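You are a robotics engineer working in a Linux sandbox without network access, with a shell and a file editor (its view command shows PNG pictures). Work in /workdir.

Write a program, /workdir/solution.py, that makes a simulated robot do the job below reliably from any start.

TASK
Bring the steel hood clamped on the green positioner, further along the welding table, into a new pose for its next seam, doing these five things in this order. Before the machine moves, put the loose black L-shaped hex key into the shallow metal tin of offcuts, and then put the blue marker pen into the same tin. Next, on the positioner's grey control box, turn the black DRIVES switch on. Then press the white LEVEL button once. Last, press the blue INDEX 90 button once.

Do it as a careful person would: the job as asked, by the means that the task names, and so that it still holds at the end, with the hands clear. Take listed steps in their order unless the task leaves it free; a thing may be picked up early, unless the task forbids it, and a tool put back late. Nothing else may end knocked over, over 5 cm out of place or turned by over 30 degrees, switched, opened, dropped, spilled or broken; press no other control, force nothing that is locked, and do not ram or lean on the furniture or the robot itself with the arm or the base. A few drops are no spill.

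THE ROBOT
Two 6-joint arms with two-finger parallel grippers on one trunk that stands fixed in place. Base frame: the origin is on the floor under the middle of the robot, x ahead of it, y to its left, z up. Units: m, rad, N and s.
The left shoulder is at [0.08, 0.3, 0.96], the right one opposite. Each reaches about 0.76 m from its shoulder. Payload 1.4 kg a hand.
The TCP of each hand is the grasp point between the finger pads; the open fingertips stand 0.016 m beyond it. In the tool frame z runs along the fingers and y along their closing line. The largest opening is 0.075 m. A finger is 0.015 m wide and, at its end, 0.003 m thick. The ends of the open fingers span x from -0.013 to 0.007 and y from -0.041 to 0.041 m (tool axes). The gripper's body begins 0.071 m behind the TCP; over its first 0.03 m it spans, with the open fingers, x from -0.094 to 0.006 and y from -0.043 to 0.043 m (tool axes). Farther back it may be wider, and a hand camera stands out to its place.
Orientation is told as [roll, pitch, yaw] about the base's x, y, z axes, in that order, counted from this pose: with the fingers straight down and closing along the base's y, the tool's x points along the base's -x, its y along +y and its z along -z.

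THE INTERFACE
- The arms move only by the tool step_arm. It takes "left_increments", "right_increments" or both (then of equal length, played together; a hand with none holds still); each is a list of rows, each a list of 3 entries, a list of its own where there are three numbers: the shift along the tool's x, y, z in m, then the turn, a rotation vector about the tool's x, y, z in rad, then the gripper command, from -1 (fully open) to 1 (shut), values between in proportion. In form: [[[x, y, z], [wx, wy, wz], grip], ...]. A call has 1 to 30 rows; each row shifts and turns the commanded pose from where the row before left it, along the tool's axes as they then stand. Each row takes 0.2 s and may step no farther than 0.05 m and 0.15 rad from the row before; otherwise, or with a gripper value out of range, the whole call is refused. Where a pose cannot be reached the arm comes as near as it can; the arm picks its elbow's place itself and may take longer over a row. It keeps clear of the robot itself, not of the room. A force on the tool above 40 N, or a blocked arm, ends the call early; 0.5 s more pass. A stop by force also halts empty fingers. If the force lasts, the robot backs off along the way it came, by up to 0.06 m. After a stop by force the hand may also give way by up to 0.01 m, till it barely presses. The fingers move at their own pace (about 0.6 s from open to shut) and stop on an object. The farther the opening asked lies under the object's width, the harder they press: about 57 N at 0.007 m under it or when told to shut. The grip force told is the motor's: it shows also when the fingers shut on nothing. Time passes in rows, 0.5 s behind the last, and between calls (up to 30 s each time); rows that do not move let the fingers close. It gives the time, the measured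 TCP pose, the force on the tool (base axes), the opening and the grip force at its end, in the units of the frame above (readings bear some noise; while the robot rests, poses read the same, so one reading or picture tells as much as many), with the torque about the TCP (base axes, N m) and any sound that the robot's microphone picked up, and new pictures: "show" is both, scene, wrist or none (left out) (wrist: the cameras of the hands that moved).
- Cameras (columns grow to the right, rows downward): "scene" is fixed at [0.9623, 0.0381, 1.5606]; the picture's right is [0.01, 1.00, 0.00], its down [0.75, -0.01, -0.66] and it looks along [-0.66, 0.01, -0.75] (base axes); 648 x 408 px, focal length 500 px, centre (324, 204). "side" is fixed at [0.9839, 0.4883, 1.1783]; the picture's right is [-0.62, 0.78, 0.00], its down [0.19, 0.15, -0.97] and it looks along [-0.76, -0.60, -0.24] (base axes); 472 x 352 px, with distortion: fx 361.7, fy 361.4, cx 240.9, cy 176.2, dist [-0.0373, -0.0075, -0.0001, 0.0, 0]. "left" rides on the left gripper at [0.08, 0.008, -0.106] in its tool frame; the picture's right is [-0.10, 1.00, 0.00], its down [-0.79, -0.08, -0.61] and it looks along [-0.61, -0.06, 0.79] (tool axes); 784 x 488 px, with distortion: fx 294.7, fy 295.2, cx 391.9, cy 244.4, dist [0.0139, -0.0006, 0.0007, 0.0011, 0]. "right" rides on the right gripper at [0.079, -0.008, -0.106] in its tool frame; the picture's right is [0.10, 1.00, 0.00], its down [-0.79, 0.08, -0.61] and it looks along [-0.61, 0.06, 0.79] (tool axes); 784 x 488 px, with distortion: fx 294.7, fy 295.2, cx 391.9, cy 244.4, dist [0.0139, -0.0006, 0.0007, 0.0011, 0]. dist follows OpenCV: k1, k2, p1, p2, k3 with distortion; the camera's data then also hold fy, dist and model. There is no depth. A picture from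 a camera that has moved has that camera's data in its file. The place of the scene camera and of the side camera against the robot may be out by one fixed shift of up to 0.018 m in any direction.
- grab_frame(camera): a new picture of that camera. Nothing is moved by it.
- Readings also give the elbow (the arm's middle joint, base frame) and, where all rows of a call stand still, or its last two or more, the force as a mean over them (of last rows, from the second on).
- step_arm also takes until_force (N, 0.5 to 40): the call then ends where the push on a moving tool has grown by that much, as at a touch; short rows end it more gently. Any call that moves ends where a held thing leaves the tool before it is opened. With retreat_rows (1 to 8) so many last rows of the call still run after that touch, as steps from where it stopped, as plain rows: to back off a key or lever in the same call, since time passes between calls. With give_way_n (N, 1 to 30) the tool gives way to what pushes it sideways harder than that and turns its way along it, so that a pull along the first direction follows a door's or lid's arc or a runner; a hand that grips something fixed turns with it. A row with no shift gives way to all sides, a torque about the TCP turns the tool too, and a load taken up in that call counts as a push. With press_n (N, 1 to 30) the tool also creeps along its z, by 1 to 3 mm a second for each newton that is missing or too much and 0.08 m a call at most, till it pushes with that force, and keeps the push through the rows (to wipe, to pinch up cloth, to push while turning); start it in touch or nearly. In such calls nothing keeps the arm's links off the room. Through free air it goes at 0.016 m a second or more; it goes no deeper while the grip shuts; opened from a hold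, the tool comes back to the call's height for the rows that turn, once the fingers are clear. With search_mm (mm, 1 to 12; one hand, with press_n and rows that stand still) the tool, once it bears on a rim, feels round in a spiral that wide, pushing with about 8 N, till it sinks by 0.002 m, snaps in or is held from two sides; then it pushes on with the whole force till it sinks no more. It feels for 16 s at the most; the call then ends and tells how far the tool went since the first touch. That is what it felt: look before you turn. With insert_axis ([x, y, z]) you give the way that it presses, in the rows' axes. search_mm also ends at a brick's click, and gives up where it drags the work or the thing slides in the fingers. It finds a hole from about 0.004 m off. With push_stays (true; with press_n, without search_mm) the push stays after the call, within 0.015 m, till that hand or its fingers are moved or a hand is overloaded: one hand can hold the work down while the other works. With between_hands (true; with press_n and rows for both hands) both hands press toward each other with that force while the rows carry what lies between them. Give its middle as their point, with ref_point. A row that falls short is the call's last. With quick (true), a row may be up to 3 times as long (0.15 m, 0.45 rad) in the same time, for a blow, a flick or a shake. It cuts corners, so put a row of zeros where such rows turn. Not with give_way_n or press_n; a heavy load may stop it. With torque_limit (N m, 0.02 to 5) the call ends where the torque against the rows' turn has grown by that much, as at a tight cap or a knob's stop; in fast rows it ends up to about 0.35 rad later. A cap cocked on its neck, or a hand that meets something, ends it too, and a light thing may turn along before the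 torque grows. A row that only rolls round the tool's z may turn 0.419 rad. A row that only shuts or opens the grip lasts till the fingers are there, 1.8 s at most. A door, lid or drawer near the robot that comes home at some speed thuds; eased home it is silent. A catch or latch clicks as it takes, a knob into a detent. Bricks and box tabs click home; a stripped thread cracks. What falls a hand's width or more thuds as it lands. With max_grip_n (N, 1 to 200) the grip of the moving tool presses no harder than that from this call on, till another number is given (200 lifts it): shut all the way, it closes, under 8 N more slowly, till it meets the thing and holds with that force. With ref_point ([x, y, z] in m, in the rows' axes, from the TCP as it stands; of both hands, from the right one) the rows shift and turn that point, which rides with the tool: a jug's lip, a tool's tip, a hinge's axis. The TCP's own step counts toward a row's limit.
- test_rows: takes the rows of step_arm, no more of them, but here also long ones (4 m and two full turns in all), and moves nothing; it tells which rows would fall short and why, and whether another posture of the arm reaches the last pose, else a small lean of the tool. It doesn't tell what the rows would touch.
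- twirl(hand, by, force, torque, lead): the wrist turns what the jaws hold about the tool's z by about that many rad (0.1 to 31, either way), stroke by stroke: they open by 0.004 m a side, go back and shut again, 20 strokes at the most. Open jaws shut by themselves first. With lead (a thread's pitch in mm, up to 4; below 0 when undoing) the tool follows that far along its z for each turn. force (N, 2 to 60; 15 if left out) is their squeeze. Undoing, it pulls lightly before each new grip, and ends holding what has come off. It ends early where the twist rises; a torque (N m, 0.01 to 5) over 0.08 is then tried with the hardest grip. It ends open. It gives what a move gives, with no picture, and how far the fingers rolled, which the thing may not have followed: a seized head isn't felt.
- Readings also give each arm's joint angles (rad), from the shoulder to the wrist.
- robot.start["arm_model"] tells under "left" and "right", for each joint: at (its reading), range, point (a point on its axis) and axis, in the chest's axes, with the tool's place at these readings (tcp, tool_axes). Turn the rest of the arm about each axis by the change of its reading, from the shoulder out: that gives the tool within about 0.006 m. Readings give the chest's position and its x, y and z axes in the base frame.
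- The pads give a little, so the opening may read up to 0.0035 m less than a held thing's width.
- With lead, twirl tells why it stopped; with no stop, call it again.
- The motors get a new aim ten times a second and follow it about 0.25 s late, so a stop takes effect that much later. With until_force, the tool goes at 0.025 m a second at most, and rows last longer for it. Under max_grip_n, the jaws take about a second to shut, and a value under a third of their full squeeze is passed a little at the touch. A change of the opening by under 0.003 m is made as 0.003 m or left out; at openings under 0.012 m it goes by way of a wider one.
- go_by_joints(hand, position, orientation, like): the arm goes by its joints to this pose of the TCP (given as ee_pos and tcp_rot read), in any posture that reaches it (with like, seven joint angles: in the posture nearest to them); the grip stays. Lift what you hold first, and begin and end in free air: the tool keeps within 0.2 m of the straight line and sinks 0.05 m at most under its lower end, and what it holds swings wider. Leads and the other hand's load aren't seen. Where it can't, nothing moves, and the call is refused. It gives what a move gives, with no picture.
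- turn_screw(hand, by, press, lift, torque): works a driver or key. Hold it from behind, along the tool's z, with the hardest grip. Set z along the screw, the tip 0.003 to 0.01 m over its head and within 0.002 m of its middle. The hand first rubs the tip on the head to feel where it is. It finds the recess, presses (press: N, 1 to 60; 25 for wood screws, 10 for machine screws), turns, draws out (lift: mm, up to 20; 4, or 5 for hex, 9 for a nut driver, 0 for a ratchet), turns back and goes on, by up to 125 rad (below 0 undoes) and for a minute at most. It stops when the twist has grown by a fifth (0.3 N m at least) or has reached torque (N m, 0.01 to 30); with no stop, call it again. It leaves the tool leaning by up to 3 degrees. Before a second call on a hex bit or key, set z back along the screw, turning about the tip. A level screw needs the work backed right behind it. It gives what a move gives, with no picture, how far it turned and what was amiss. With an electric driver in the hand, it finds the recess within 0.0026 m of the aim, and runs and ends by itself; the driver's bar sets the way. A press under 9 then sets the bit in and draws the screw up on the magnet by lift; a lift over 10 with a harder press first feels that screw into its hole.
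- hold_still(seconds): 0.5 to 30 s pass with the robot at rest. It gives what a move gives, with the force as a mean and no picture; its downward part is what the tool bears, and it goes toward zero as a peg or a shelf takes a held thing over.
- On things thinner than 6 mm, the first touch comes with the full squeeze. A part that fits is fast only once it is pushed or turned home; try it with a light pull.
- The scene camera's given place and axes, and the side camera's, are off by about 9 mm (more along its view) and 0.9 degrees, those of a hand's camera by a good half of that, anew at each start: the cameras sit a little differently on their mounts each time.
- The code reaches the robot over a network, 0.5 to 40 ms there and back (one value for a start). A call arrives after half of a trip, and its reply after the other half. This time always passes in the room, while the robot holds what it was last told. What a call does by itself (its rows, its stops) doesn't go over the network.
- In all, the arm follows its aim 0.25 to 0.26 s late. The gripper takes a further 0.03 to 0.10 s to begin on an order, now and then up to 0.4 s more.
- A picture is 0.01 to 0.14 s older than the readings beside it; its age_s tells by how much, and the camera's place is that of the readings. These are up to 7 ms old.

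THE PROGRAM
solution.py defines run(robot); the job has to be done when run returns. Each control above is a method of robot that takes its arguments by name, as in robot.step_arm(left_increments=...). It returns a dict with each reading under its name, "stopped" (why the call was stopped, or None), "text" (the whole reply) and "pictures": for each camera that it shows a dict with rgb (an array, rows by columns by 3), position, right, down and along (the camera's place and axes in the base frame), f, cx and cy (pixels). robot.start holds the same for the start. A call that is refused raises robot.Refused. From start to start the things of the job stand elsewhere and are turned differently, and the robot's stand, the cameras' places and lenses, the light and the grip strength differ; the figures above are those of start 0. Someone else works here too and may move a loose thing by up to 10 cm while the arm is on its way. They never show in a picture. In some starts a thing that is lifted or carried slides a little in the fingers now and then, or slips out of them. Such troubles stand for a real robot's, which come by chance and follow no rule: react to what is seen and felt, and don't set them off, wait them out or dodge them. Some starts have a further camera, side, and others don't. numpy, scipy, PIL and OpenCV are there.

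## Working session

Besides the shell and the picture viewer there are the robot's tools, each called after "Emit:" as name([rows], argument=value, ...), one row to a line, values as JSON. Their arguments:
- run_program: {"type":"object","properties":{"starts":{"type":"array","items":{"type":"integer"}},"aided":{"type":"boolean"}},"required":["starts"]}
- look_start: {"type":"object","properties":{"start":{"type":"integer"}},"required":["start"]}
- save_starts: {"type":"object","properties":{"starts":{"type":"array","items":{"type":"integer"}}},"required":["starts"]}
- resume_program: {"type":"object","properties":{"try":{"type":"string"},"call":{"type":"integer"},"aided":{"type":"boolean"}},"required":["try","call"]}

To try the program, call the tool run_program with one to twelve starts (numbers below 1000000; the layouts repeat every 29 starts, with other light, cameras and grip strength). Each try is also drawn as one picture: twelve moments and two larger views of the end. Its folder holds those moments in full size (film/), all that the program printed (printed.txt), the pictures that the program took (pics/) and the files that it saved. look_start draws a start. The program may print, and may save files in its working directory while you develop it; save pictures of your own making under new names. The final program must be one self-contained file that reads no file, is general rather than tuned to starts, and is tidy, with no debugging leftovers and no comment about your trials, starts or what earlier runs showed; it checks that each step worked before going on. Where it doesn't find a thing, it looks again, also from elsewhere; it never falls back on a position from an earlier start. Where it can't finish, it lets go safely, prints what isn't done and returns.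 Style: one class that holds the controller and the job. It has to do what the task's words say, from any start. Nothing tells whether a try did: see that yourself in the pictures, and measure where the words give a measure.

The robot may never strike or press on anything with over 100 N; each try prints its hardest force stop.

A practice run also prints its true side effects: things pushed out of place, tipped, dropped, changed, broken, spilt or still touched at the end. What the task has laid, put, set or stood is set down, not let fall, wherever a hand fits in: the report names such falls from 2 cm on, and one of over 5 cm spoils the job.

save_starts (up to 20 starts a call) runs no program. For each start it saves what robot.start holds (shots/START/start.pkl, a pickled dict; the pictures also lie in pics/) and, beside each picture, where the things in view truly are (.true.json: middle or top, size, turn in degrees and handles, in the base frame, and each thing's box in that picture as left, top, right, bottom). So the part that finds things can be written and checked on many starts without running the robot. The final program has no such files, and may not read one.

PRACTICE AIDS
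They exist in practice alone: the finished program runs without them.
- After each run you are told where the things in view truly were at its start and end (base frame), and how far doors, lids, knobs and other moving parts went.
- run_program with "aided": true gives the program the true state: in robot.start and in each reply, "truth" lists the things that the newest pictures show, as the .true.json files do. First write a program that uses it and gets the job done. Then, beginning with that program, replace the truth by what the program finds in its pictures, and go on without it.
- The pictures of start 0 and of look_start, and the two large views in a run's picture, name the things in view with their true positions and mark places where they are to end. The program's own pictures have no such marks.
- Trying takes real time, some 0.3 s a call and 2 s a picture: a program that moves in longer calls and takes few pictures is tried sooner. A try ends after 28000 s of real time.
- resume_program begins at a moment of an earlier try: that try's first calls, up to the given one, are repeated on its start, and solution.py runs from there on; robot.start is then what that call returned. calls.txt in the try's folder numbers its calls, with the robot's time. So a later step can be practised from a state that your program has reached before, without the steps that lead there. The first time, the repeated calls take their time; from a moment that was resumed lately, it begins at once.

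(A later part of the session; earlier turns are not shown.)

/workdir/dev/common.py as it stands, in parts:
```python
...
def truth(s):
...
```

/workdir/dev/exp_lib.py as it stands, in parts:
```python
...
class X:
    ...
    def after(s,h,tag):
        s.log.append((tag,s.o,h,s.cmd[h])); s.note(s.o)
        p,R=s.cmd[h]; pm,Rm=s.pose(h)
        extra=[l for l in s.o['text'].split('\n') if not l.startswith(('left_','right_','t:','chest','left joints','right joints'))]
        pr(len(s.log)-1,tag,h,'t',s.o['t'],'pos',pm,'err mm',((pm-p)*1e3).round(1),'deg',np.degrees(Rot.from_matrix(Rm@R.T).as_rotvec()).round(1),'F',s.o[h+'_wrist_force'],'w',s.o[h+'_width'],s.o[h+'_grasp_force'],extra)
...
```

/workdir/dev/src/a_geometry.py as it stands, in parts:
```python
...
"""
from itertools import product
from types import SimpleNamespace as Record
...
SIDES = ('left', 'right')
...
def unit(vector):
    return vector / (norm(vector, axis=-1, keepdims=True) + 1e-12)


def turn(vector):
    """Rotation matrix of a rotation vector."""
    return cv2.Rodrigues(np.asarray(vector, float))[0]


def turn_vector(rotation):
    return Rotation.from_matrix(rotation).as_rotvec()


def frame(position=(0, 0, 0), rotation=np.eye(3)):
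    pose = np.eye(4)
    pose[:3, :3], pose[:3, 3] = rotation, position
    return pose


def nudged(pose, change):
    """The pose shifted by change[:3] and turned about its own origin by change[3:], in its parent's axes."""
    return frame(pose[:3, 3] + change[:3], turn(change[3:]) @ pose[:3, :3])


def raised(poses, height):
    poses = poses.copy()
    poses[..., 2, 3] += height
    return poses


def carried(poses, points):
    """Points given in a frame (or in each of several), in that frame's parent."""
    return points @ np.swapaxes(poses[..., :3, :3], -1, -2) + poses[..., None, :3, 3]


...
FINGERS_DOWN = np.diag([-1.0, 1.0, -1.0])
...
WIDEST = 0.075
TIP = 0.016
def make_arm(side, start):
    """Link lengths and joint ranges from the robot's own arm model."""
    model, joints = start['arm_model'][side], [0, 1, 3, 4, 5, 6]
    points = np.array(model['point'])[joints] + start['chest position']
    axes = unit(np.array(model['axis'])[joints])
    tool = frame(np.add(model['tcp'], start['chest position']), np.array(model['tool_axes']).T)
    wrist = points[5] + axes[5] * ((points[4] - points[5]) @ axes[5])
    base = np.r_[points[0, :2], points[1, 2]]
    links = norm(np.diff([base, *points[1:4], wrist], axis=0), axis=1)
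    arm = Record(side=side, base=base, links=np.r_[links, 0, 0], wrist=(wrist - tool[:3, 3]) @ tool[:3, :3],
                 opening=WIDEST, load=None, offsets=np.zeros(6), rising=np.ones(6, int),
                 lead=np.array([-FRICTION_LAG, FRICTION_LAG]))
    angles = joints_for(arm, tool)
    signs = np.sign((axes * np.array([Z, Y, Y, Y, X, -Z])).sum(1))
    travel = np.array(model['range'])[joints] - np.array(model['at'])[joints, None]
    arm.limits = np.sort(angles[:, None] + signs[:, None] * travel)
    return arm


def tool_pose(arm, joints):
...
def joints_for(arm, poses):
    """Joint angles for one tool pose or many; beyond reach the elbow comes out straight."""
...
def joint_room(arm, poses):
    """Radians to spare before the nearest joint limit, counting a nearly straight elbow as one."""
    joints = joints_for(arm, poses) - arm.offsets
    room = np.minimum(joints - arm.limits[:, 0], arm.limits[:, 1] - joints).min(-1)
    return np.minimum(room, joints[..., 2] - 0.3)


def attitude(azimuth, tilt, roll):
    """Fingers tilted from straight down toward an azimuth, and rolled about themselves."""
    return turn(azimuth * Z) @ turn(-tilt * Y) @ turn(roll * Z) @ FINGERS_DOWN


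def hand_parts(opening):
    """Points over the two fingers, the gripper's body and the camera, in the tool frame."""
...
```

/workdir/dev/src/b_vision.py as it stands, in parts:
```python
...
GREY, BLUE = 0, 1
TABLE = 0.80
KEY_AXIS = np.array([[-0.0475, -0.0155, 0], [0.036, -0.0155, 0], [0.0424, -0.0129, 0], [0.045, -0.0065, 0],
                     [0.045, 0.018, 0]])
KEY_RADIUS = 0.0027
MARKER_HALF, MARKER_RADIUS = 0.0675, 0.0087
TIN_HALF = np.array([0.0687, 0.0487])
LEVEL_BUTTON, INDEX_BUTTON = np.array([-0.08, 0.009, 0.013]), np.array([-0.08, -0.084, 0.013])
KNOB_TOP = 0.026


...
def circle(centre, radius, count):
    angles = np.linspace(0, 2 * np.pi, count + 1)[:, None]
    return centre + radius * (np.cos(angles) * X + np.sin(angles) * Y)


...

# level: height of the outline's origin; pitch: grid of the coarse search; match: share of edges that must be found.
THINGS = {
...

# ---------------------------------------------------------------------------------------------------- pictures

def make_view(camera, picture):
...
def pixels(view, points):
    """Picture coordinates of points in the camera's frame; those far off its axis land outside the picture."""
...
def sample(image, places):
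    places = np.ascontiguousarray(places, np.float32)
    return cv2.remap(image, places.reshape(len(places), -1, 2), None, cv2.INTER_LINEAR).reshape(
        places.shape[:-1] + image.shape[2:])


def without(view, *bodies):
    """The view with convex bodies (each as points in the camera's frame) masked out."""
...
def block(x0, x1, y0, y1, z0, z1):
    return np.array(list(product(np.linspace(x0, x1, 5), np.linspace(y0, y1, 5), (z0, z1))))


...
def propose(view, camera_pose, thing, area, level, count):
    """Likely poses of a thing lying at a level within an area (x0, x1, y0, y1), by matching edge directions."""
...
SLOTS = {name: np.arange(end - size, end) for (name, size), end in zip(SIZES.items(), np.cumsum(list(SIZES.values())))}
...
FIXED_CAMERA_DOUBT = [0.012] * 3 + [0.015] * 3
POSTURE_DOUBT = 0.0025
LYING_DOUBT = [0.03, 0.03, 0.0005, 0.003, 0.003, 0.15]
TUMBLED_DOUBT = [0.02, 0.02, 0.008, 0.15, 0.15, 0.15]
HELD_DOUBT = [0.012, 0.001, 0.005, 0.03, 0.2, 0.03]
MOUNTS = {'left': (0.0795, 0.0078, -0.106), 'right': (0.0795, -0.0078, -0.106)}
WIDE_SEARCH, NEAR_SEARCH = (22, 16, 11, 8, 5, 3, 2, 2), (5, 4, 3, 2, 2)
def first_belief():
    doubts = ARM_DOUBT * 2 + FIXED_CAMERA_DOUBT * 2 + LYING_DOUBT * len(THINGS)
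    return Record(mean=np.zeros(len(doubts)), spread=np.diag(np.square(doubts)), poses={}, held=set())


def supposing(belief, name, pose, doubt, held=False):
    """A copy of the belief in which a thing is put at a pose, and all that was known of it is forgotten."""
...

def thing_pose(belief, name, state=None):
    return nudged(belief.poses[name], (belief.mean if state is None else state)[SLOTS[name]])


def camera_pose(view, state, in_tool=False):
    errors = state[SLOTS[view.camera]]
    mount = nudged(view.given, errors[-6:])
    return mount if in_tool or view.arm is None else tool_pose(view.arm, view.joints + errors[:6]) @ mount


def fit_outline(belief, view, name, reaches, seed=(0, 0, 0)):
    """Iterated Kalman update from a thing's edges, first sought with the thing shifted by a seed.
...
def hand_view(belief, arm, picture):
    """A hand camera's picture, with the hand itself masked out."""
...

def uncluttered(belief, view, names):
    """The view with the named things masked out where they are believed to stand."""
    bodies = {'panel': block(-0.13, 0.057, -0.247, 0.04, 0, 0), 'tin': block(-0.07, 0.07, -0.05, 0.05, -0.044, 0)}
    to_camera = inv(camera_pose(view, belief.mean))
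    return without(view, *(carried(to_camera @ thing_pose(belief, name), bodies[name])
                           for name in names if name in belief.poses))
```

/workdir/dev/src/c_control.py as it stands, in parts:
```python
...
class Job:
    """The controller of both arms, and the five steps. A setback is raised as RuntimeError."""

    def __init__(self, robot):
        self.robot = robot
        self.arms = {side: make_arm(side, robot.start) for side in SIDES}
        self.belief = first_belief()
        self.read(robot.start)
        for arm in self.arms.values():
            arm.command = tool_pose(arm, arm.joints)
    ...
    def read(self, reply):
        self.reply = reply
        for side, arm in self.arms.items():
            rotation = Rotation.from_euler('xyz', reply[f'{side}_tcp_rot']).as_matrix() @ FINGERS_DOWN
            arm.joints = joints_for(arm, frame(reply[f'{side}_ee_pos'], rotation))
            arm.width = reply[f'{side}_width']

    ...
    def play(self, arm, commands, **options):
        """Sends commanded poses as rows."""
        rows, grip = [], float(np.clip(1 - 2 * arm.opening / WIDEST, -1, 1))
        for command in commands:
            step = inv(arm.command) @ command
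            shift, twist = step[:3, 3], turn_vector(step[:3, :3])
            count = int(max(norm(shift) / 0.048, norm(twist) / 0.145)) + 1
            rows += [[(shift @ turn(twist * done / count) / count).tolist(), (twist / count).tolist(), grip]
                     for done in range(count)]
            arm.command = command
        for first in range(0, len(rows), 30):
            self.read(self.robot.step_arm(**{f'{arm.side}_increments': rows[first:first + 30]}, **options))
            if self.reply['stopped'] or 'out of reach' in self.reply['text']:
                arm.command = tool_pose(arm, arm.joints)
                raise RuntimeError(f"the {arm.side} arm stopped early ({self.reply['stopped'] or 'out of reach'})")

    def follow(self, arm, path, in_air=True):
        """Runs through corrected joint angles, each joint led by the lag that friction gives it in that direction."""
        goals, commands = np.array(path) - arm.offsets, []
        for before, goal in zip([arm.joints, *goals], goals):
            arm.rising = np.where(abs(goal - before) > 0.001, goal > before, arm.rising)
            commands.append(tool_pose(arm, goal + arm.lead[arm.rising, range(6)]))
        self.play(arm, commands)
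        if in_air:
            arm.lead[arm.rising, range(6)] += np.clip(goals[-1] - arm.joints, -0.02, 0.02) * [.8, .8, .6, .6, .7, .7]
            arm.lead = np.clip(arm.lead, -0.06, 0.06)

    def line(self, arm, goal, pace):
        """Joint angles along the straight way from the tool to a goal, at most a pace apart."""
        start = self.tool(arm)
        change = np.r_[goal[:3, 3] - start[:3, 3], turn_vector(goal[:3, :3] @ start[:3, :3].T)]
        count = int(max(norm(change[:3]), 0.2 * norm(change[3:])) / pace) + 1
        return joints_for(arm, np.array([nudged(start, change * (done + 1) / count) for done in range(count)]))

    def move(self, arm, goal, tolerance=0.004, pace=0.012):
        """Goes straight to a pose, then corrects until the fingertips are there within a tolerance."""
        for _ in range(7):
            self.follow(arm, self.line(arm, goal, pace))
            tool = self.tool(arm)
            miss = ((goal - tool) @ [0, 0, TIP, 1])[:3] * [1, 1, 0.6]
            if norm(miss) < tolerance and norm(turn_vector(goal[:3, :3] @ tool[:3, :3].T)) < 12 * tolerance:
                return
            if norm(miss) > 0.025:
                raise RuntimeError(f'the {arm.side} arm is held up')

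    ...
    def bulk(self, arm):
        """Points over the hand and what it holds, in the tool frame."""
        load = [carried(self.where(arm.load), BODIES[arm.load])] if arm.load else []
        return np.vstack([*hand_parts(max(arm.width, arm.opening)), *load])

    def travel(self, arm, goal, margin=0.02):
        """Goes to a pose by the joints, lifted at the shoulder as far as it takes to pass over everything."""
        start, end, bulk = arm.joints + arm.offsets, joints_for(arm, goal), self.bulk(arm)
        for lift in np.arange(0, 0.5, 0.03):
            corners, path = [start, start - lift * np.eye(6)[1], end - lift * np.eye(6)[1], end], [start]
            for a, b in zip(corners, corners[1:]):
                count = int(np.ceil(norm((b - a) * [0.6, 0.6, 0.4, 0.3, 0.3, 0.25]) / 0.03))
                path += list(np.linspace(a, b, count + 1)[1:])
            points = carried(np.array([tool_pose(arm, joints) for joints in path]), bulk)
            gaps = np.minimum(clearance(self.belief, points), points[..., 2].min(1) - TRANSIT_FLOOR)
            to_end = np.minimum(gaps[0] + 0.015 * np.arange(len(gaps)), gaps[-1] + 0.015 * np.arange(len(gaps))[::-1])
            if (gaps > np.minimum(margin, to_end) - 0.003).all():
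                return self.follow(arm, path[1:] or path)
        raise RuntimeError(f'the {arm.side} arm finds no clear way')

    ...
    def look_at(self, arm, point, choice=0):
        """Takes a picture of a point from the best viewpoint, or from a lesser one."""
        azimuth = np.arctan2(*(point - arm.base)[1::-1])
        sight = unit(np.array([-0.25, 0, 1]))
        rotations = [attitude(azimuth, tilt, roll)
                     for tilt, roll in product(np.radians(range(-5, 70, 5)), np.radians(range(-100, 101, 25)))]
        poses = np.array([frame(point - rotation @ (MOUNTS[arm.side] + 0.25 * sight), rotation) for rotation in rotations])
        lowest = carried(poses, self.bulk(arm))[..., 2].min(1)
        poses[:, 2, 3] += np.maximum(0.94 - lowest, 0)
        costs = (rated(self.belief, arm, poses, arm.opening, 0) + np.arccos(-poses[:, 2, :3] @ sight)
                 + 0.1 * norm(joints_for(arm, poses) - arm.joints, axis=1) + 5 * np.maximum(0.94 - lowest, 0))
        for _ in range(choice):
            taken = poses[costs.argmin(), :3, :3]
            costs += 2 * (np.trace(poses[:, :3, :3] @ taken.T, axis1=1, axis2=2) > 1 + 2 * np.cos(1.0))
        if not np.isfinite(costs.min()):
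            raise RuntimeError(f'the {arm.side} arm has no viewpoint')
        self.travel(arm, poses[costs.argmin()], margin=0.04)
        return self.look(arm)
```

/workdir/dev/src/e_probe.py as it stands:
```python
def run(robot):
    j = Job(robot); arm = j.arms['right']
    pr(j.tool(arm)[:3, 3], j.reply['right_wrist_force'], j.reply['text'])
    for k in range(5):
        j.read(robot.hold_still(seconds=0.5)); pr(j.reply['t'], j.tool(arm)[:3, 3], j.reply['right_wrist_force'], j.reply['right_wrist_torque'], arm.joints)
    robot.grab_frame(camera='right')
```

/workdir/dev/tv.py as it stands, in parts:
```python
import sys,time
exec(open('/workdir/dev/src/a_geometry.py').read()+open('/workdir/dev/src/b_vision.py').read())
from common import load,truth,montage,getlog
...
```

View /workdir/dev/m0.png

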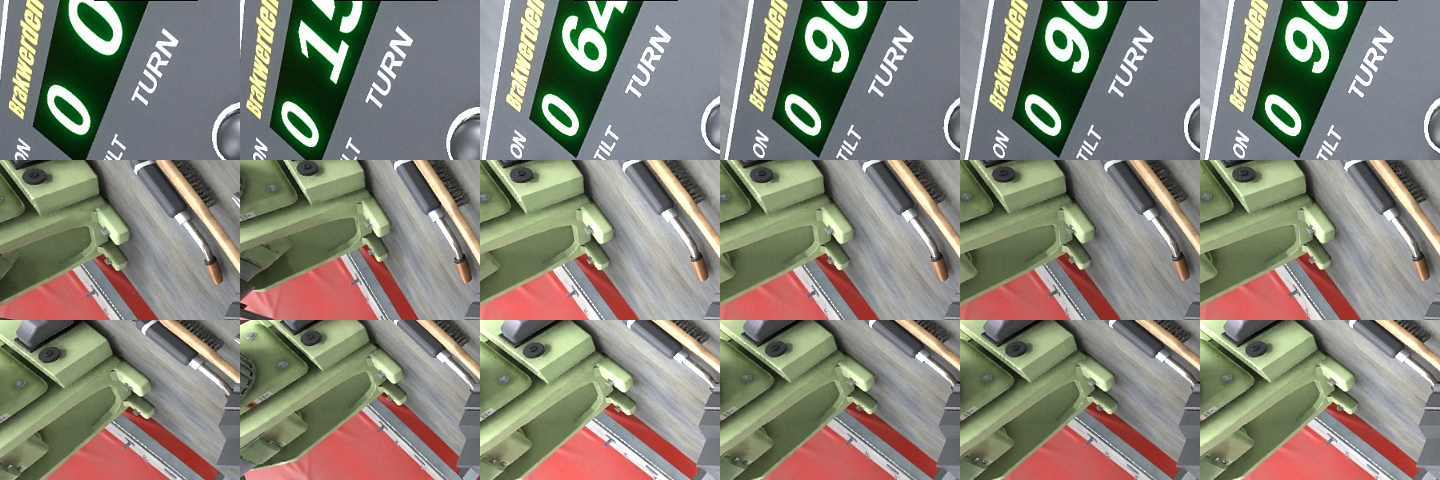

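```bash
cd /workdir/dev/src; cp c_control.py ../c_control_old.py; python - <<'E'
s=open('b_vision.py').read()
a=s.index('def uncluttered'); s=s[:a].rstrip('\n')+'\n\n\n'
s=s.replace("HELD_DOUBT = [0.012, 0.001, 0.005, 0.03, 0.2, 0.03]","HELD_DOUBT = [0.012, 0.003, 0.005, 0.25, 0.2, 0.1]")
s=s.replace("POSTURE_DOUBT = 0.0025\n","POSTURE_DOUBT, PLACE_DOUBT = 0.0025, [0.002, 0.002, 0, 0, 0, 0.01]\n")
s=s.replace('''def thing_pose(belief''','''def loosened(belief, slot, doubt):
    spread = belief.spread.copy()
    spread[slot, slot] += np.square(doubt)
    return Record(**{**vars(belief), 'spread': spread})


def thing_pose(belief''')
open('b_vision.py','w').write(s)
E
cat > c_plan.py <<'E'
# ---------------------------------------------------------------------------------------------------- planning

# Middle x and y, half sizes and top of the box, its row of buttons, the switch and the stop button (panel frame).
PANEL_BLOCKS = {'box': (-0.036, -0.1035, 0.095, 0.145, 0.001), 'buttons': (-0.08, -0.106, 0.013, 0.128, 0.013),
                'switch': (0, 0, 0.017, 0.017, 0.027), 'stop': (0.009, -0.203, 0.025, 0.025, 0.042)}
BODIES = {'panel': block(-0.13, 0.057, -0.247, 0.04, 0, 0),
          'tin': block(-0.07, 0.07, -0.05, 0.05, -0.044, 0),
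          'key': np.array([point + KEY_RADIUS * side for a, b in zip(KEY_AXIS, KEY_AXIS[1:])
                           for point in np.linspace(a, b, 4) for side in (X, -X, Y, -Y, Z, -Z)]),
          'marker': np.array([point + x * X for x in np.linspace(-MARKER_HALF, MARKER_HALF, 9)
                              for point in circle(0, MARKER_RADIUS, 8)[1:, ::-1]])}

# sites: point, direction and cost of each place to grip; leans: sideways tilts of the hand (degrees) and their cost;
# slants: degrees to the tin's long side at which the thing fits in; release: height of its underside when let go.
LOOSE = {
    'key': Record(sites=[([0.005, -0.0155, 0], X, 0), ([-0.022, -0.0155, 0], X, 0.3), ([0.045, 0.007, 0], Y, 0.4)],
                  radius=KEY_RADIUS, opening=0.028, widths=(0.0012, 0.008), leans=(0, -8, 8), lean_cost=8,
                  slants=(0, -15, 15, -30, 30), shifts=(0, -0.01, 0.01), release=0.815),
    'marker': Record(sites=[([0, 0, 0], X, 0), ([-0.025, 0, 0], X, 0.4)],
                     radius=MARKER_RADIUS, opening=0.04, widths=(0.012, 0.022), leans=(0, -10, 10, -20, 20),
                     lean_cost=1.5, slants=(-31, 31), shifts=(0,), release=0.818),
}

# The edge of the shut fingers pushes the switch's tail round along this way (panel frame).
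PUSHING_EDGE = np.array([0.0065, 0, TIP])
SWITCH_WAY = 0.001 * np.c_[[-1.5, -3, -5, -7, -9, -11, -12, -11.5, -10, -8.5, -6],
                           [-8, -6.5, -6.2, -5.8, -5.3, -4, -1, 3, 5.5, 7.5, 10], np.full(11, 14)]


def outside(beyond):
    """Distance to a block from how far a point lies beyond each of its faces; negative inside."""
    return norm(np.maximum(beyond, 0), axis=-1) + np.minimum(beyond.max(-1), 0)


def clearance(belief, points, ignore=()):
    """The least distance from each set of points to the control box, the tin's walls and the lying marker."""
    gaps = [np.ones(points.shape[:-1])]
    local = {name: carried(inv(thing_pose(belief, name)), points) for name in ('panel', 'tin', 'marker')
             if name in belief.poses and name not in belief.held and name not in ignore}
    if 'panel' in local:
        flat, height = local['panel'][..., :2], local['panel'][..., 2:]
        gaps += [outside(np.concatenate([abs(flat - size[:2]) - size[2:4], height - size[4]], -1))
                 for name, size in PANEL_BLOCKS.items() if name not in ignore]
    if 'tin' in local:
        wall = abs(outside(abs(local['tin'][..., :2]) - TIN_HALF)) - 0.0015
        gaps.append(outside(np.stack([wall, local['tin'][..., 2]], -1)))
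    if 'marker' in local:
        gaps.append(outside(abs(local['marker']) - [MARKER_HALF, MARKER_RADIUS, MARKER_RADIUS]))
    return np.min(gaps, 0).min(-1)


def rated(belief, arm, poses, opening, hover, ignore=()):
    """A cost for each tool pose, from the joints' room there and higher up and from the hand's clearance."""
    room = np.minimum(joint_room(arm, poses), joint_room(arm, raised(poses, hover)))
    costs, usable = np.full(len(poses), np.inf), room > 0.05
    left, right, body, camera = hand_parts(opening)
    points = carried(poses[usable], np.r_[left, right, body, camera])
    gap = np.minimum(clearance(belief, points, ignore), points[:, 2 * len(left):, 2].min(1) - TABLE - 0.01)
    cramp = 3 * np.maximum(0.3 - room[usable], 0) + 70 * np.maximum(0.02 - gap, 0)
    costs[usable] = np.where(gap > 0.003, cramp, np.inf)
    return costs


def over_tin(belief, points):
    return (abs(carried(inv(thing_pose(belief, 'tin')), points)[:, :2]) < TIN_HALF + 0.003).all()


def heading(vector):
    return np.arctan2(vector[1], vector[0])


def straddling(yaw, pitch, lean):
    """Fingers that close across a direction, pitched along it and leaning to one side."""
    return turn(yaw * Z) @ turn(-pitch * Y) @ turn(lean * X) @ FINGERS_DOWN


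def tip_corners(opening):
    return np.array(list(product((-0.006, 0.0065), (-0.003 - opening / 2, 0.003 + opening / 2), [TIP])))


def grasp_pose(belief, name, grasp):
    """The tool pose at which the fingers hold a thing, their lowest corner level with its underside."""
    (site, axis, _), flip, pitch, lean = grasp
    pose, radius = thing_pose(belief, name), LOOSE[name].radius
    rotation = straddling(heading(pose[:3, :3] @ axis) + flip, pitch, lean)
    along = -0.004 * np.clip(rotation[2, 0] / 0.3, -1, 1)
    depth = (radius + (tip_corners(2 * radius) @ rotation[2]).min() - along * rotation[2, 0]) / rotation[2, 2]
    return frame((pose @ [*site, 1])[:3] - rotation @ [along, 0, depth], rotation)


def placings(belief, arm, name, in_hand):
    """Tool poses that lay a held thing into the tin, and their costs."""
    loose, tin, body = LOOSE[name], thing_pose(belief, 'tin'), carried(in_hand, BODIES[name])
    middle = carried(in_hand, BODIES[name].max(0, keepdims=True) + BODIES[name].min(0))[0] / 2 + in_hand[:3, 3] / 2
    stances = [straddling(0, *angles) for angles in np.radians(list(product(range(-45, 46, 5), range(-30, 31, 10))))]
    poses, costs, spans = [], [], np.array([np.ptp(body @ stance[2]) for stance in stances])
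    for stance, slope in zip(stances, spans - spans.min()):
        if slope > 0.02:
            continue
        for slant, flip, shift in product(np.radians(loose.slants), (0, np.pi), loose.shifts):
            rotation = turn((heading(tin[:3, 0]) + slant + flip - heading(stance @ in_hand[:3, 0])) * Z) @ stance
            position = tin[:3, 3] + shift * tin[:3, 0] - rotation @ middle
            position[2] = loose.release - (np.r_[body, tip_corners(0.02)] @ rotation[2]).min()
            poses.append(frame(position, rotation))
            costs.append(50 * slope + abs(stance[2, 1]) + 0.4 * abs(slant) + 10 * abs(shift))
    poses = np.array(poses)
    return poses, costs + rated(belief, arm, poses, 2 * loose.radius + 0.012, 0.07, [name])


def best_grasp(belief, arms, name):
    """The arm and the grasp that suit both the pick and the way into the tin."""
    loose, options = LOOSE[name], []
    grasps = list(product(loose.sites, (0, np.pi), np.radians(range(-40, 41, 5)), np.radians(loose.leans)))
    poses = np.array([grasp_pose(belief, name, grasp) for grasp in grasps])
    awkward = np.array([site[2] + pitch ** 2 + loose.lean_cost * abs(lean) for site, _, pitch, lean in grasps])
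    for arm in arms:
        costs = awkward + rated(belief, arm, poses, loose.opening, 0.07, [name])
        options += [(cost, arm, grasp, pose) for cost, grasp, pose in zip(costs, grasps, poses) if cost < np.inf]
    least, best = np.inf, None
    for cost, arm, grasp, pose in sorted(options, key=lambda option: option[0])[:80]:
        if cost < least - 0.2:
            cost += placings(belief, arm, name, inv(pose) @ thing_pose(belief, name))[1].min()
            least, best = min((least, best), (cost, (arm, grasp)), key=lambda pair: pair[0])
    if best is None:
        raise RuntimeError(f'no hand can take the {name} to the tin')
    return best


def on_panel(belief, point, rotation, tip):
    """The tool pose that brings a point of the fingers to a point of the panel."""
    return frame((thing_pose(belief, 'panel') @ [*point, 1])[:3] - rotation @ tip, rotation)


def best_stance(belief, arms, point, stances, costs, ignore):
    """The arm and the attitude of the shut fingers (azimuth, tilt, roll) that suit a point of the panel best."""
    poses = np.array([on_panel(belief, point, attitude(*stance), TIP * Z) for stance in stances])
    costs = np.array([costs + rated(belief, arm, poses, 0, 0.03, ignore) for arm in arms])
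    if costs.min() == np.inf:
        raise RuntimeError('no hand reaches that control')
    which, stance = np.unravel_index(costs.argmin(), costs.shape)
    return arms[which], poses[stance, :3, :3]


E
cat > d_job.py <<'E'
# ---------------------------------------------------------------------------------------------------- the job

TRANSIT_FLOOR = 0.848
WORK_AREA, PANEL_AREA = (0.2, 0.72, -0.42, 0.45), (0.5, 0.86, -0.26, 0.3)
DISPLAY = np.mgrid[-0.011:0.0231:0.001, -0.148:-0.0539:0.001, :1].reshape(3, 35, 95).transpose(1, 2, 0)


def around(point, span):
    return point[0] - span, point[0] + span, point[1] - span, point[1] + span


def alike(first, second, least):
    return np.corrcoef(first.ravel(), second.ravel())[0, 1] > least


class Job:
    """The controller of both arms, and the five steps. A setback is raised as RuntimeError."""

    def __init__(self, robot):
        self.robot = robot
        self.arms = {side: make_arm(side, robot.start) for side in SIDES}
        self.belief = first_belief()
        self.clicks = 0
        self.read(robot.start)
        for arm in self.arms.values():
            arm.command = tool_pose(arm, arm.joints)

    # ------------------------------------------------------------------------------------------------ moving

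    def read(self, reply):
        self.reply = reply
        self.clicks += any(line.startswith('heard') and 'click' in line for line in reply['text'].splitlines())
        for side, arm in self.arms.items():
            rotation = Rotation.from_euler('xyz', reply[f'{side}_tcp_rot']).as_matrix() @ FINGERS_DOWN
            arm.joints = joints_for(arm, frame(reply[f'{side}_ee_pos'], rotation))
            arm.width = reply[f'{side}_width']

    def believe(self, belief):
        self.belief = belief
        for side, arm in self.arms.items():
            arm.offsets = belief.mean[SLOTS[side][:6]]

    def where(self, name):
        return thing_pose(self.belief, name)

    @staticmethod
    def tool(arm):
        return tool_pose(arm, arm.joints + arm.offsets)

    def play(self, arm, commands):
        """Sends commanded poses as rows."""
        rows, grip = [], float(np.clip(1 - 2 * arm.opening / WIDEST, -1, 1))
        for command in commands:
            step = inv(arm.command) @ command
            shift, twist = step[:3, 3], turn_vector(step[:3, :3])
            count = int(max(norm(shift) / 0.048, norm(twist) / 0.145)) + 1
            rows += [[(shift @ turn(twist * done / count) / count).tolist(), (twist / count).tolist(), grip]
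                     for done in range(count)]
            arm.command = command
        for first in range(0, len(rows), 30):
            self.read(self.robot.step_arm(**{f'{arm.side}_increments': rows[first:first + 30]}))
            if self.reply['stopped'] or 'out of reach' in self.reply['text']:
                arm.command = tool_pose(arm, arm.joints)
                raise RuntimeError(f"the {arm.side} arm stopped early ({self.reply['stopped'] or 'out of reach'})")

    def follow(self, arm, path, in_air=True):
        """Runs through corrected joint angles, each joint led by the lag that friction gives it in that direction."""
        goals, commands = np.array(path) - arm.offsets, []
        for before, goal in zip([arm.joints, *goals], goals):
            arm.rising = np.where(abs(goal - before) > 0.001, goal > before, arm.rising)
            commands.append(tool_pose(arm, goal + arm.lead[arm.rising, range(6)]))
        self.play(arm, commands)
        if in_air:
            arm.lead[arm.rising, range(6)] += np.clip(goals[-1] - arm.joints, -0.02, 0.02) * [.8, .8, .6, .6, .7, .7]
            arm.lead = np.clip(arm.lead, -0.06, 0.06)

    def line(self, arm, goal, pace=0.012):
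        """Joint angles along the straight way from the tool to a goal, at most a pace apart."""
        start = self.tool(arm)
        change = np.r_[goal[:3, 3] - start[:3, 3], turn_vector(goal[:3, :3] @ start[:3, :3].T)]
        count = int(max(norm(change[:3]), 0.2 * norm(change[3:])) / pace) + 1
        return joints_for(arm, np.array([nudged(start, change * (done + 1) / count) for done in range(count)]))

    def move(self, arm, goal, tolerance):
        """Goes straight to a pose, then corrects until the fingertips are there within a tolerance."""
        for _ in range(8):
            self.follow(arm, self.line(arm, goal, 0.008))
            tool = self.tool(arm)
            miss = norm(((goal - tool) @ [0, 0, TIP, 1])[:3] * [1, 1, 0.6])
            if miss < tolerance and norm(turn_vector(goal[:3, :3] @ tool[:3, :3].T)) < 12 * tolerance:
                return
            if miss > 0.02:
                raise RuntimeError(f'the {arm.side} arm is held up')

    def rise(self, arm, height):
        self.follow(arm, self.line(arm, raised(self.tool(arm), height)), in_air=False)

    def grip(self, arm, opening):
        if arm.opening != opening:
            arm.opening = opening
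            self.play(arm, [arm.command] * 2)

    def bulk(self, arm):
        """Points over the hand and what it holds, in the tool frame."""
        load = [carried(self.where(arm.load), BODIES[arm.load])] if arm.load else []
        return np.vstack([*hand_parts(max(arm.width, arm.opening)), *load])

    def travel(self, arm, goal, margin=0.025):
        """Goes to a pose by the joints, lifted at the shoulder as far as it takes to pass over everything."""
        start, end, bulk = arm.joints + arm.offsets, joints_for(arm, goal), self.bulk(arm)
        for lift in np.arange(0, 0.5, 0.03):
            corners, path = [start, start - lift * np.eye(6)[1], end - lift * np.eye(6)[1], end], [start]
            for a, b in zip(corners, corners[1:]):
                count = int(np.ceil(norm((b - a) * [0.6, 0.6, 0.4, 0.3, 0.3, 0.25]) / 0.03))
                path += list(np.linspace(a, b, count + 1)[1:])
            points = carried(np.array([tool_pose(arm, joints) for joints in path]), bulk)
            gaps = np.minimum(clearance(self.belief, points), points[..., 2].min(1) - TRANSIT_FLOOR)
            ramp = 0.015 * np.arange(len(gaps))
            if (gaps > np.minimum(margin, np.minimum(gaps[0] + ramp, gaps[-1] + ramp[::-1])) - 0.003).all():
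                return self.follow(arm, path[1:] or path)
        raise RuntimeError(f'the {arm.side} arm finds no clear way')

    def park(self, but=None):
        """Takes the hands out of the way, to either side."""
        for arm in self.arms.values():
            azimuth = 0.6 * np.sign(arm.base[1])
            goal = frame(arm.base + turn(azimuth * Z) @ [0.25, 0, 0.02], attitude(azimuth, 0.1, 0))
            if arm is not but and not arm.load and norm(goal[:3, 3] - self.tool(arm)[:3, 3]) > 0.05:
                self.travel(arm, goal, margin=0.05)

    def approach(self, arm, name, plan, heights):
        """Comes down over a goal in stages, looking at the thing from each and planning anew. Gives the goal."""
        goal = plan()
        for height in heights:
            if height == heights[0]:
                self.travel(arm, raised(goal, height))
            else:
                self.move(arm, raised(goal, height), 0.003)
            if not self.track(self.look(arm), name):
                raise RuntimeError(f'the {name} is not where it was')
            before, goal = goal, plan()
            if norm(goal[:3, 3] - before[:3, 3]) > 0.025 or norm(turn_vector(goal[:3, :3] @ before[:3, :3].T)) > 0.25:
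                raise RuntimeError(f'the {name} has moved')
        return goal

    # ------------------------------------------------------------------------------------------------ seeing

    def picture(self, camera):
        return self.robot.grab_frame(camera=camera)['pictures'][camera]

    def hiding(self, view, names):
        """The view with the named things masked out where they are believed to be."""
        for name in names:
            if name in self.belief.poses:
                relative = inv(camera_pose(view, self.belief.mean, name in self.belief.held)) @ self.where(name)
                view = without(view, carried(relative, BODIES[name]))
        return view

    def adopt(self, name, fits, least_seen):
        """Believes the first of some fits that is beyond doubt, or else the best that is good enough."""
        least, best = THINGS[name].match, None
        for belief, fit in fits:
            if fit.match > least and fit.seen > least_seen and fit.strain < 6:
                least, best = fit.match, belief
                if least > THINGS[name].match + 0.17:
                    break
        if best:
            self.believe(best)
        return bool(best)

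    def fits_nearby(self, view, name):
        """Fits of a thing that start at and round the place where it is believed to be."""
        if name in self.belief.poses:
            in_tin = name in LOOSE and over_tin(self.belief, self.where(name)[None, :3, 3])
            view = self.hiding(view, () if in_tin or name in self.belief.held else THINGS[name].hidden_by)
            belief = loosened(self.belief, SLOTS[name], PLACE_DOUBT)
            for seed in [np.zeros(3), *circle(0, 0.006, 5)[1:], *circle(0, 0.013, 9)[1:]]:
                yield fit_outline(belief, view, name, WIDE_SEARCH[2:], seed)

    def fits_within(self, view, name, area):
        """Fits of a thing at the likeliest places in an area, on the table and then in or on the tin."""
        thing, camera = THINGS[name], camera_pose(view, self.belief.mean)
        searches = [(self.hiding(view, thing.hidden_by), area, 0, LYING_DOUBT)]
        if name in LOOSE:
            searches += [(view, around(self.where('tin')[:3, 3], 0.07), height, TUMBLED_DOUBT)
                         for height in (0.012, 0.028, 0.045)]
        for masked, region, height, doubt in searches:
            for error in (0, -0.008, 0.008, -0.016, 0.016) if view.arm and not view.arm.has_seen else (0,):
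                for pose in propose(masked, camera, thing, region, thing.level + height + error, 2 if height else 5):
                    belief = supposing(self.belief, name, raised(pose, -error), doubt)
                    yield fit_outline(belief, masked, name, WIDE_SEARCH[2:] if view.arm else NEAR_SEARCH)

    def track(self, view, name, point=None):
        """Finds a thing in a hand's picture: where it is believed to be, or else round there or round a point."""
        area = around(self.where(name)[:3, 3] if point is None else point, 0.14)
        fits = chain(self.fits_nearby(view, name), self.fits_within(view, name, area))
        found = self.adopt(name, fits, THINGS[name].seen)
        view.arm.has_seen |= found
        return found

    def look(self, arm):
        """A picture from a hand at rest, in which the panel, the tin and the hand's load are checked in passing."""
        self.belief = loosened(self.belief, SLOTS[arm.side][:6], POSTURE_DOUBT)
        view = hand_view(self.belief, arm, self.picture(arm.side))
        if arm.load:
            self.check_load(arm)
            self.believe(supposing(self.belief, arm.load, self.where(arm.load), HELD_DOUBT, held=True))
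            self.adopt(arm.load, self.fits_nearby(view, arm.load), 0.2)
            view = self.hiding(view, [arm.load])
        return view

    def look_at(self, arm, point):
        """Takes a picture of a point from the viewpoint that is most nearly overhead."""
        self.park(but=arm)
        sight = unit(np.array([-0.25, 0, 1]))
        options = list(product(np.radians(range(-5, 70, 5)), np.radians(range(-100, 101, 25)), (0.25, 0.33)))
        rotations = [attitude(heading(point - arm.base), tilt, roll) for tilt, roll, _ in options]
        poses = np.array([frame(point - rotation @ (MOUNTS[arm.side] + distance * sight), rotation)
                          for rotation, (_, _, distance) in zip(rotations, options)])
        short = np.maximum(0.94 - carried(poses, self.bulk(arm))[..., 2].min(1), 0)
        poses[:, 2, 3] += short
        costs = (rated(self.belief, arm, poses, arm.opening, 0) + np.arccos(-poses[:, 2, :3] @ sight) + 5 * short
                 + 0.1 * norm(joints_for(arm, poses) - arm.joints, axis=1) + 3 * np.array(options)[:, 2])
        if costs.min() == np.inf:
            raise RuntimeError(f'the {arm.side} arm has no viewpoint')
        self.travel(arm, poses[costs.argmin()], margin=0.04)
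        return self.look(arm)

    def places_to_look(self, name):
        """Where a thing was last, then where the fixed cameras suggest, then all over the table."""
        area = PANEL_AREA if name == 'panel' else WORK_AREA
        if name in self.belief.poses:
            yield self.where(name)[:3, 3]
        self.park()
        for camera in ('scene', 'side'):
            if camera in self.robot.start['pictures']:
                fits = self.fits_within(make_view(camera, self.picture(camera)), name, area)
                for belief, fit in sorted(fits, key=lambda pair: -pair[1].match * min(pair[1].seen, 0.5))[:2]:
                    if fit.match > THINGS[name].match - 0.1:
                        yield thing_pose(belief, name)[:3, 3]
        for y, x in product(np.arange(area[2] + 0.1, area[3], 0.17), np.arange(area[0] + 0.1, area[1] - 0.05, 0.15)):
            yield np.array([x, y, THINGS[name].level])

    def find(self, name, arm=None):
        """Looks for a thing until a hand's camera has it. Gives that arm."""
        for point in self.places_to_look(name):
            looker = arm or self.arms['left' if point[1] > 0.06 else 'right']
            view = self.look_at(looker, point + THINGS[name].middle)
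            if self.track(view, name, point):
                for other in {'panel', 'tin'} - {name}:
                    self.adopt(other, self.fits_nearby(view, other), 0.4)
                return looker
        raise RuntimeError(f'the {name} is nowhere to be seen')

    def survey(self):
        """Finds how each hand's camera sits, from the outline of its open fingers; then the panel and the tin."""
        for arm in self.arms.values():
            view = hand_view(self.belief, arm, self.picture(arm.side))
            belief = supposing(self.belief, 'fingers', frame(), [1e-4] * 6, held=True)
            if not self.adopt('fingers', [fit_outline(belief, view, 'fingers', WIDE_SEARCH)], 0.5):
                self.park()
                raise RuntimeError(f'the {arm.side} camera does not make out its fingers')
        self.find('panel')
        self.find('tin')
        return True

    def display(self, arm):
        """The panel's display, straightened, once it has stopped changing."""
        self.find('panel', arm)
        latest = None
        for _ in range(12):
            view, earlier = self.look(arm), latest
            if not self.track(view, 'panel'):
                raise RuntimeError('the panel is out of sight')
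            relative = inv(camera_pose(view, self.belief.mean)) @ self.where('panel')
            latest = cv2.GaussianBlur(sample(view.channels[..., GREY], pixels(view, carried(relative, DISPLAY))), (0, 0), 1)
            if np.ptp(latest) < 70:
                return None
            if earlier is not None and alike(earlier, latest, 0.97):
                return latest
            self.read(self.robot.hold_still(seconds=1.5))
        raise RuntimeError('the positioner does not come to rest')

    # ------------------------------------------------------------------------------------------------ handling

    def let_go(self, arm, pose, doubt):
        name, arm.load = arm.load, None
        self.believe(supposing(self.belief, name, pose, doubt))

    def check_load(self, arm):
        """Raises a setback if the fingers have lost their load, which is then sought under the hand."""
        name = arm.load
        if name and not LOOSE[name].widths[0] < arm.width < LOOSE[name].widths[1]:
            pose = self.tool(arm) @ self.where(name)
            flat = turn(heading(pose[:3, 0]) * Z) @ turn(np.pi * X * (pose[2, 2] < 0))
            self.let_go(arm, frame([*pose[:2, 3], THINGS[name].level], flat), LYING_DOUBT)
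            self.grip(arm, LOOSE[name].opening)
            raise RuntimeError(f'the {name} is not in the fingers')

    def touch_down(self, arm, goal):
        """Sinks from just above a goal until the fingertips bear on what is under them."""
        self.move(arm, raised(goal, 0.014), 0.0015)
        for depth in (0.004, 0.009, 0.014):
            self.follow(arm, self.line(arm, raised(goal, -depth), 0.008), in_air=False)
            if self.tool(arm)[2, 3] < goal[2, 3] - 0.0005:
                break

    def pick(self, arm, name, grasp):
        self.grip(arm, LOOSE[name].opening)
        goal = self.approach(arm, name, lambda: grasp_pose(self.belief, name, grasp), (0.07, 0.028))
        self.touch_down(arm, goal)
        arm.load, arm.picked_at = name, goal
        self.believe(supposing(self.belief, name, inv(goal) @ self.where(name), HELD_DOUBT, held=True))
        self.grip(arm, 0)
        self.check_load(arm)
        self.rise(arm, 0.075)
        self.look(arm)

    def release(self, arm, doubt):
        self.check_load(arm)
        self.let_go(arm, raised(self.tool(arm) @ self.where(arm.load), -0.003), doubt)
        self.grip(arm, arm.width + 0.012)
        self.rise(arm, 0.06)

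    def put_back(self, arm):
        self.travel(arm, raised(arm.picked_at, 0.06))
        self.move(arm, raised(arm.picked_at, 0.004), 0.003)
        self.release(arm, TUMBLED_DOUBT)

    def place(self, arm):
        def plan():
            poses, costs = placings(self.belief, arm, arm.load, self.where(arm.load))
            if costs.min() == np.inf:
                self.put_back(arm)
                raise RuntimeError('this grasp does not reach into the tin')
            return poses[(costs + 0.5 * norm(joints_for(arm, poses) - arm.joints, axis=1)).argmin()]

        goal = self.approach(arm, 'tin', plan, (0.075, 0.045))
        self.move(arm, raised(goal, 0.04), 0.0015)
        self.move(arm, goal, 0.003)
        if self.tool(arm)[2, 3] > goal[2, 3] + 0.012:
            raise RuntimeError(f'the {arm.load} does not go into the tin')
        self.release(arm, TUMBLED_DOUBT)

    def put_away(self, name):
        """One round toward having a thing in the tin; true once it is seen to lie there."""
        arm = next((arm for arm in self.arms.values() if arm.load), None)
        if arm:
            self.check_load(arm)
            self.find('tin', arm)
        else:
            looker = self.find(name)
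            body = carried(self.where(name), BODIES[name])
            if over_tin(self.belief, body) and body[:, 2].mean() < THINGS['tin'].level - 0.01:
                return True
            arm, grasp = best_grasp(self.belief, list(self.arms.values()), name)
            if arm is not looker:
                self.find(name, arm)
                arm, grasp = best_grasp(self.belief, [arm], name)
            self.pick(arm, name, grasp)
        self.place(arm)
        return False

    # ------------------------------------------------------------------------------------------------ the controls

    def switch_on(self):
        """Pushes the switch's tail round with the shut fingers; true once the display is lit."""
        stances = np.radians(list(product(range(10, 41, 5), range(0, 68, 3), (-100, -90, -80))))
        costs = abs(stances - [0.5, 0, -np.pi / 2]) @ [0.5, 1, 0.5]
        arm, rotation = best_stance(self.belief, list(self.arms.values()), SWITCH_WAY[0], stances, costs, ['switch'])
        if self.display(arm) is not None:
            return True
        axes = turn(heading(self.where('panel')[:3, 3] - arm.base) * Z)
        way = [lambda point=point: on_panel(self.belief, point, rotation, PUSHING_EDGE) for point in SWITCH_WAY]
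        self.grip(arm, 0)
        start = self.approach(arm, 'panel', lambda: nudged(way[0](), np.r_[axes @ [0, -0.016, 0.003], 0, 0, 0]),
                              (0.06, 0.025))
        self.move(arm, start, 0.0015)
        self.play(arm, [tool_pose(arm, joints_for(arm, arm.command) + 0.035 * np.eye(6)[0])])
        hold, wind = joints_for(arm, arm.command) - joints_for(arm, way[0]()), np.zeros(3)
        for goal, point in zip(way[1:], SWITCH_WAY[1:]):
            clicks = self.clicks
            for _ in range(4):
                self.play(arm, [tool_pose(arm, joints_for(arm, nudged(goal(), np.r_[axes @ wind, 0, 0, 0])) + hold)])
                miss = ((goal() - self.tool(arm)) @ [*PUSHING_EDGE, 1])[:3] @ axes
                wind += np.clip(miss * [0.7, 2, 0.7], -0.008, 0.008)
                wind = np.clip(wind, [-0.008, -0.01, -0.01], [0.008, 0.04, 0.005])
                if self.clicks > clicks or abs(miss[0]) < 0.002 and (miss[1] < 0.002 or wind[1] == 0.04):
                    break
            if self.clicks > clicks and point[1] > -0.005:
                break
        self.follow(arm, self.line(arm, nudged(self.tool(arm), np.r_[-0.005, -0.005, 0.004, 0, 0, 0])), in_air=False)
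        self.rise(arm, 0.05)
        return False

    def press(self, button, digits):
        """Presses a button unless it has clicked already; true once its digits on the display have changed."""
        arm = self.arms['left' if self.where('panel')[1, 3] + button.place[1] > 0 else 'right']
        outward = unit(((self.where('panel') @ [*button.place, 1])[:3] - arm.base) * [1, 1, 0])
        shown = self.display(arm)
        if shown is None:
            raise RuntimeError('the display is dark')
        if button.shown is None:
            button.shown, button.clicks = shown, self.clicks
        if not alike(shown[:, digits], button.shown[:, digits], 0.8):
            return True
        if self.clicks > button.clicks:
            raise RuntimeError('the button has clicked, but the display has not changed')
        stances = np.radians(list(product((-15, 0, 15), range(0, 62, 3), range(-110, 111, 10))))
        costs = abs(stances - [0, 0, np.pi / 2]) @ [0.5, 2, 0.1]
        _, rotation = best_stance(self.belief, [arm], button.place + 0.002 * Z, stances + heading(outward) * X, costs,
                                  ['buttons'])
        tip = np.average(tip_corners(0), 0, np.exp((TIP - tip_corners(0) @ rotation[2]) / 0.001))
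        self.grip(arm, 0)
        goal = self.approach(arm, 'panel', lambda: on_panel(self.belief, button.place - 0.002 * outward, rotation, tip),
                             (0.05, 0.02))
        self.move(arm, raised(goal, 0.008), 0.0015)
        if self.clicks == button.clicks:
            button.depth += 0.008
            pushes = [nudged(raised(goal, -0.004), np.r_[-depth * (Z + 0.3 * outward), 0, 0, 0])
                      for depth in np.linspace(0, button.depth, 3)]
            self.follow(arm, joints_for(arm, np.array(pushes)), in_air=False)
        self.follow(arm, self.line(arm, raised(goal, 0.04), 0.02), in_air=False)
        return False

    # ------------------------------------------------------------------------------------------------ the whole

    def back_off(self):
        """Lifts any hand that is low down straight up."""
        for arm in self.arms.values():
            low = 0.9 - carried(self.tool(arm), self.bulk(arm))[:, 2].min()
            if low > 0.01:
                self.rise(arm, low)

    def insist(self, step, rounds):
        """Repeats a step until it reports that its result has been seen."""
        for _ in range(rounds):
            try:
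                self.back_off()
                if step():
                    return True
            except RuntimeError as setback:
                print(f'Setback: {setback}.')
        return False

    def withdraw(self):
        for arm in self.arms.values():
            self.check_load(arm)
            if arm.load:
                self.put_back(arm)
        self.park()
        return True

    def run(self):
        level, index = (Record(place=place, shown=None, depth=0.024) for place in (LEVEL_BUTTON, INDEX_BUTTON))
        steps = [('find the control box and the tin', self.survey, 3),
                 ('put the hex key into the tin', lambda: self.put_away('key'), 12),
                 ('put the marker pen into the tin', lambda: self.put_away('marker'), 12),
                 ('turn the DRIVES switch on', self.switch_on, 8),
                 ('press LEVEL', lambda: self.press(level, np.s_[48:]), 6),
                 ('press INDEX 90', lambda: self.press(index, np.s_[:48]), 6)]
        while steps and self.insist(*steps[0][1:]):
            steps.pop(0)
        undone = [text for text, _, _ in steps] + ([] if self.insist(self.withdraw, 3) else ['take the hands clear'])
        print(f"Not done: {'; '.join(undone)}." if undone else 'All five steps are done.')


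def run(robot):
    Job(robot).run()
E
python - <<'E'
s=open('/workdir/dev/src/a_geometry.py').read()
s=s.replace("from itertools import product","from itertools import chain, product").replace("opening=WIDEST, load=None, offsets=np.zeros(6), rising=np.ones(6, int),","opening=WIDEST, load=None, has_seen=False, offsets=np.zeros(6), rising=np.ones(6, int),")
open('/workdir/dev/src/a_geometry.py','w').write(s)
s=open('/workdir/dev/src/b_vision.py').read()
a=s.index('# level: height of'); b=s.index('# ---',a)
s=s[:a]+'''# level: height of the outline's origin; middle: from there to the point to look at; pitch: grid of the coarse search;
# seen: share of the outline that must be in view; match: share of that which must be found.
THINGS = {
    'panel': Record(outline=panel_outline, level=0.862, middle=-0.02 * X - 0.08 * Y, pitch=0.004, seen=0.15, match=0.6,
                    attitudes=attitudes(range(-12, 13, 3)), hidden_by=()),
    'tin': Record(outline=tin_outline, level=0.8445, middle=0, pitch=0.002, seen=0.3, match=0.55,
                  attitudes=attitudes(range(0, 180, 3)), hidden_by=('panel',)),
    'key': Record(outline=key_outline, level=0.8025, middle=0, pitch=0.002, seen=0.4, match=0.6,
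                  attitudes=attitudes(range(0, 360, 6), (0, 180)), hidden_by=('panel', 'tin')),
    'marker': Record(outline=marker_outline, level=0.809, middle=0, pitch=0.003, seen=0.4, match=0.55,
                     attitudes=attitudes(range(0, 360, 6)), hidden_by=('panel', 'tin')),
    'fingers': Record(outline=fingers_outline, match=0.6),
}

'''+s[b:]
s=s.replace("KNOB_TOP = 0.026\n","")
open('/workdir/dev/src/b_vision.py','w').write(s)
E
rm c_control.py; mv e_knob*.py e_probe.py ..
cat > ../mk.sh <<'E'
#!/bin/bash
cd /workdir/dev/src; cat a_geometry.py b_vision.py c_plan.py d_job.py "$@" > /workdir/solution.py; python -m py_compile /workdir/solution.py
E
cat > x_debug.py <<'E'


import pickle, time
np.set_printoptions(precision=4, suppress=True, linewidth=200)
TN = {'panel': 'drives switch', 'tin': 'offcut tin', 'key': 'hex key', 'marker': 'marker pen'}
def pr(*a):
    with open('trace.txt', 'a') as f: print(*a, file=f)
def truth_of(job, name):
    return next((t for t in getattr(job, 'truth', None) or [] if t['name'] == name), None)
def extra(reply):
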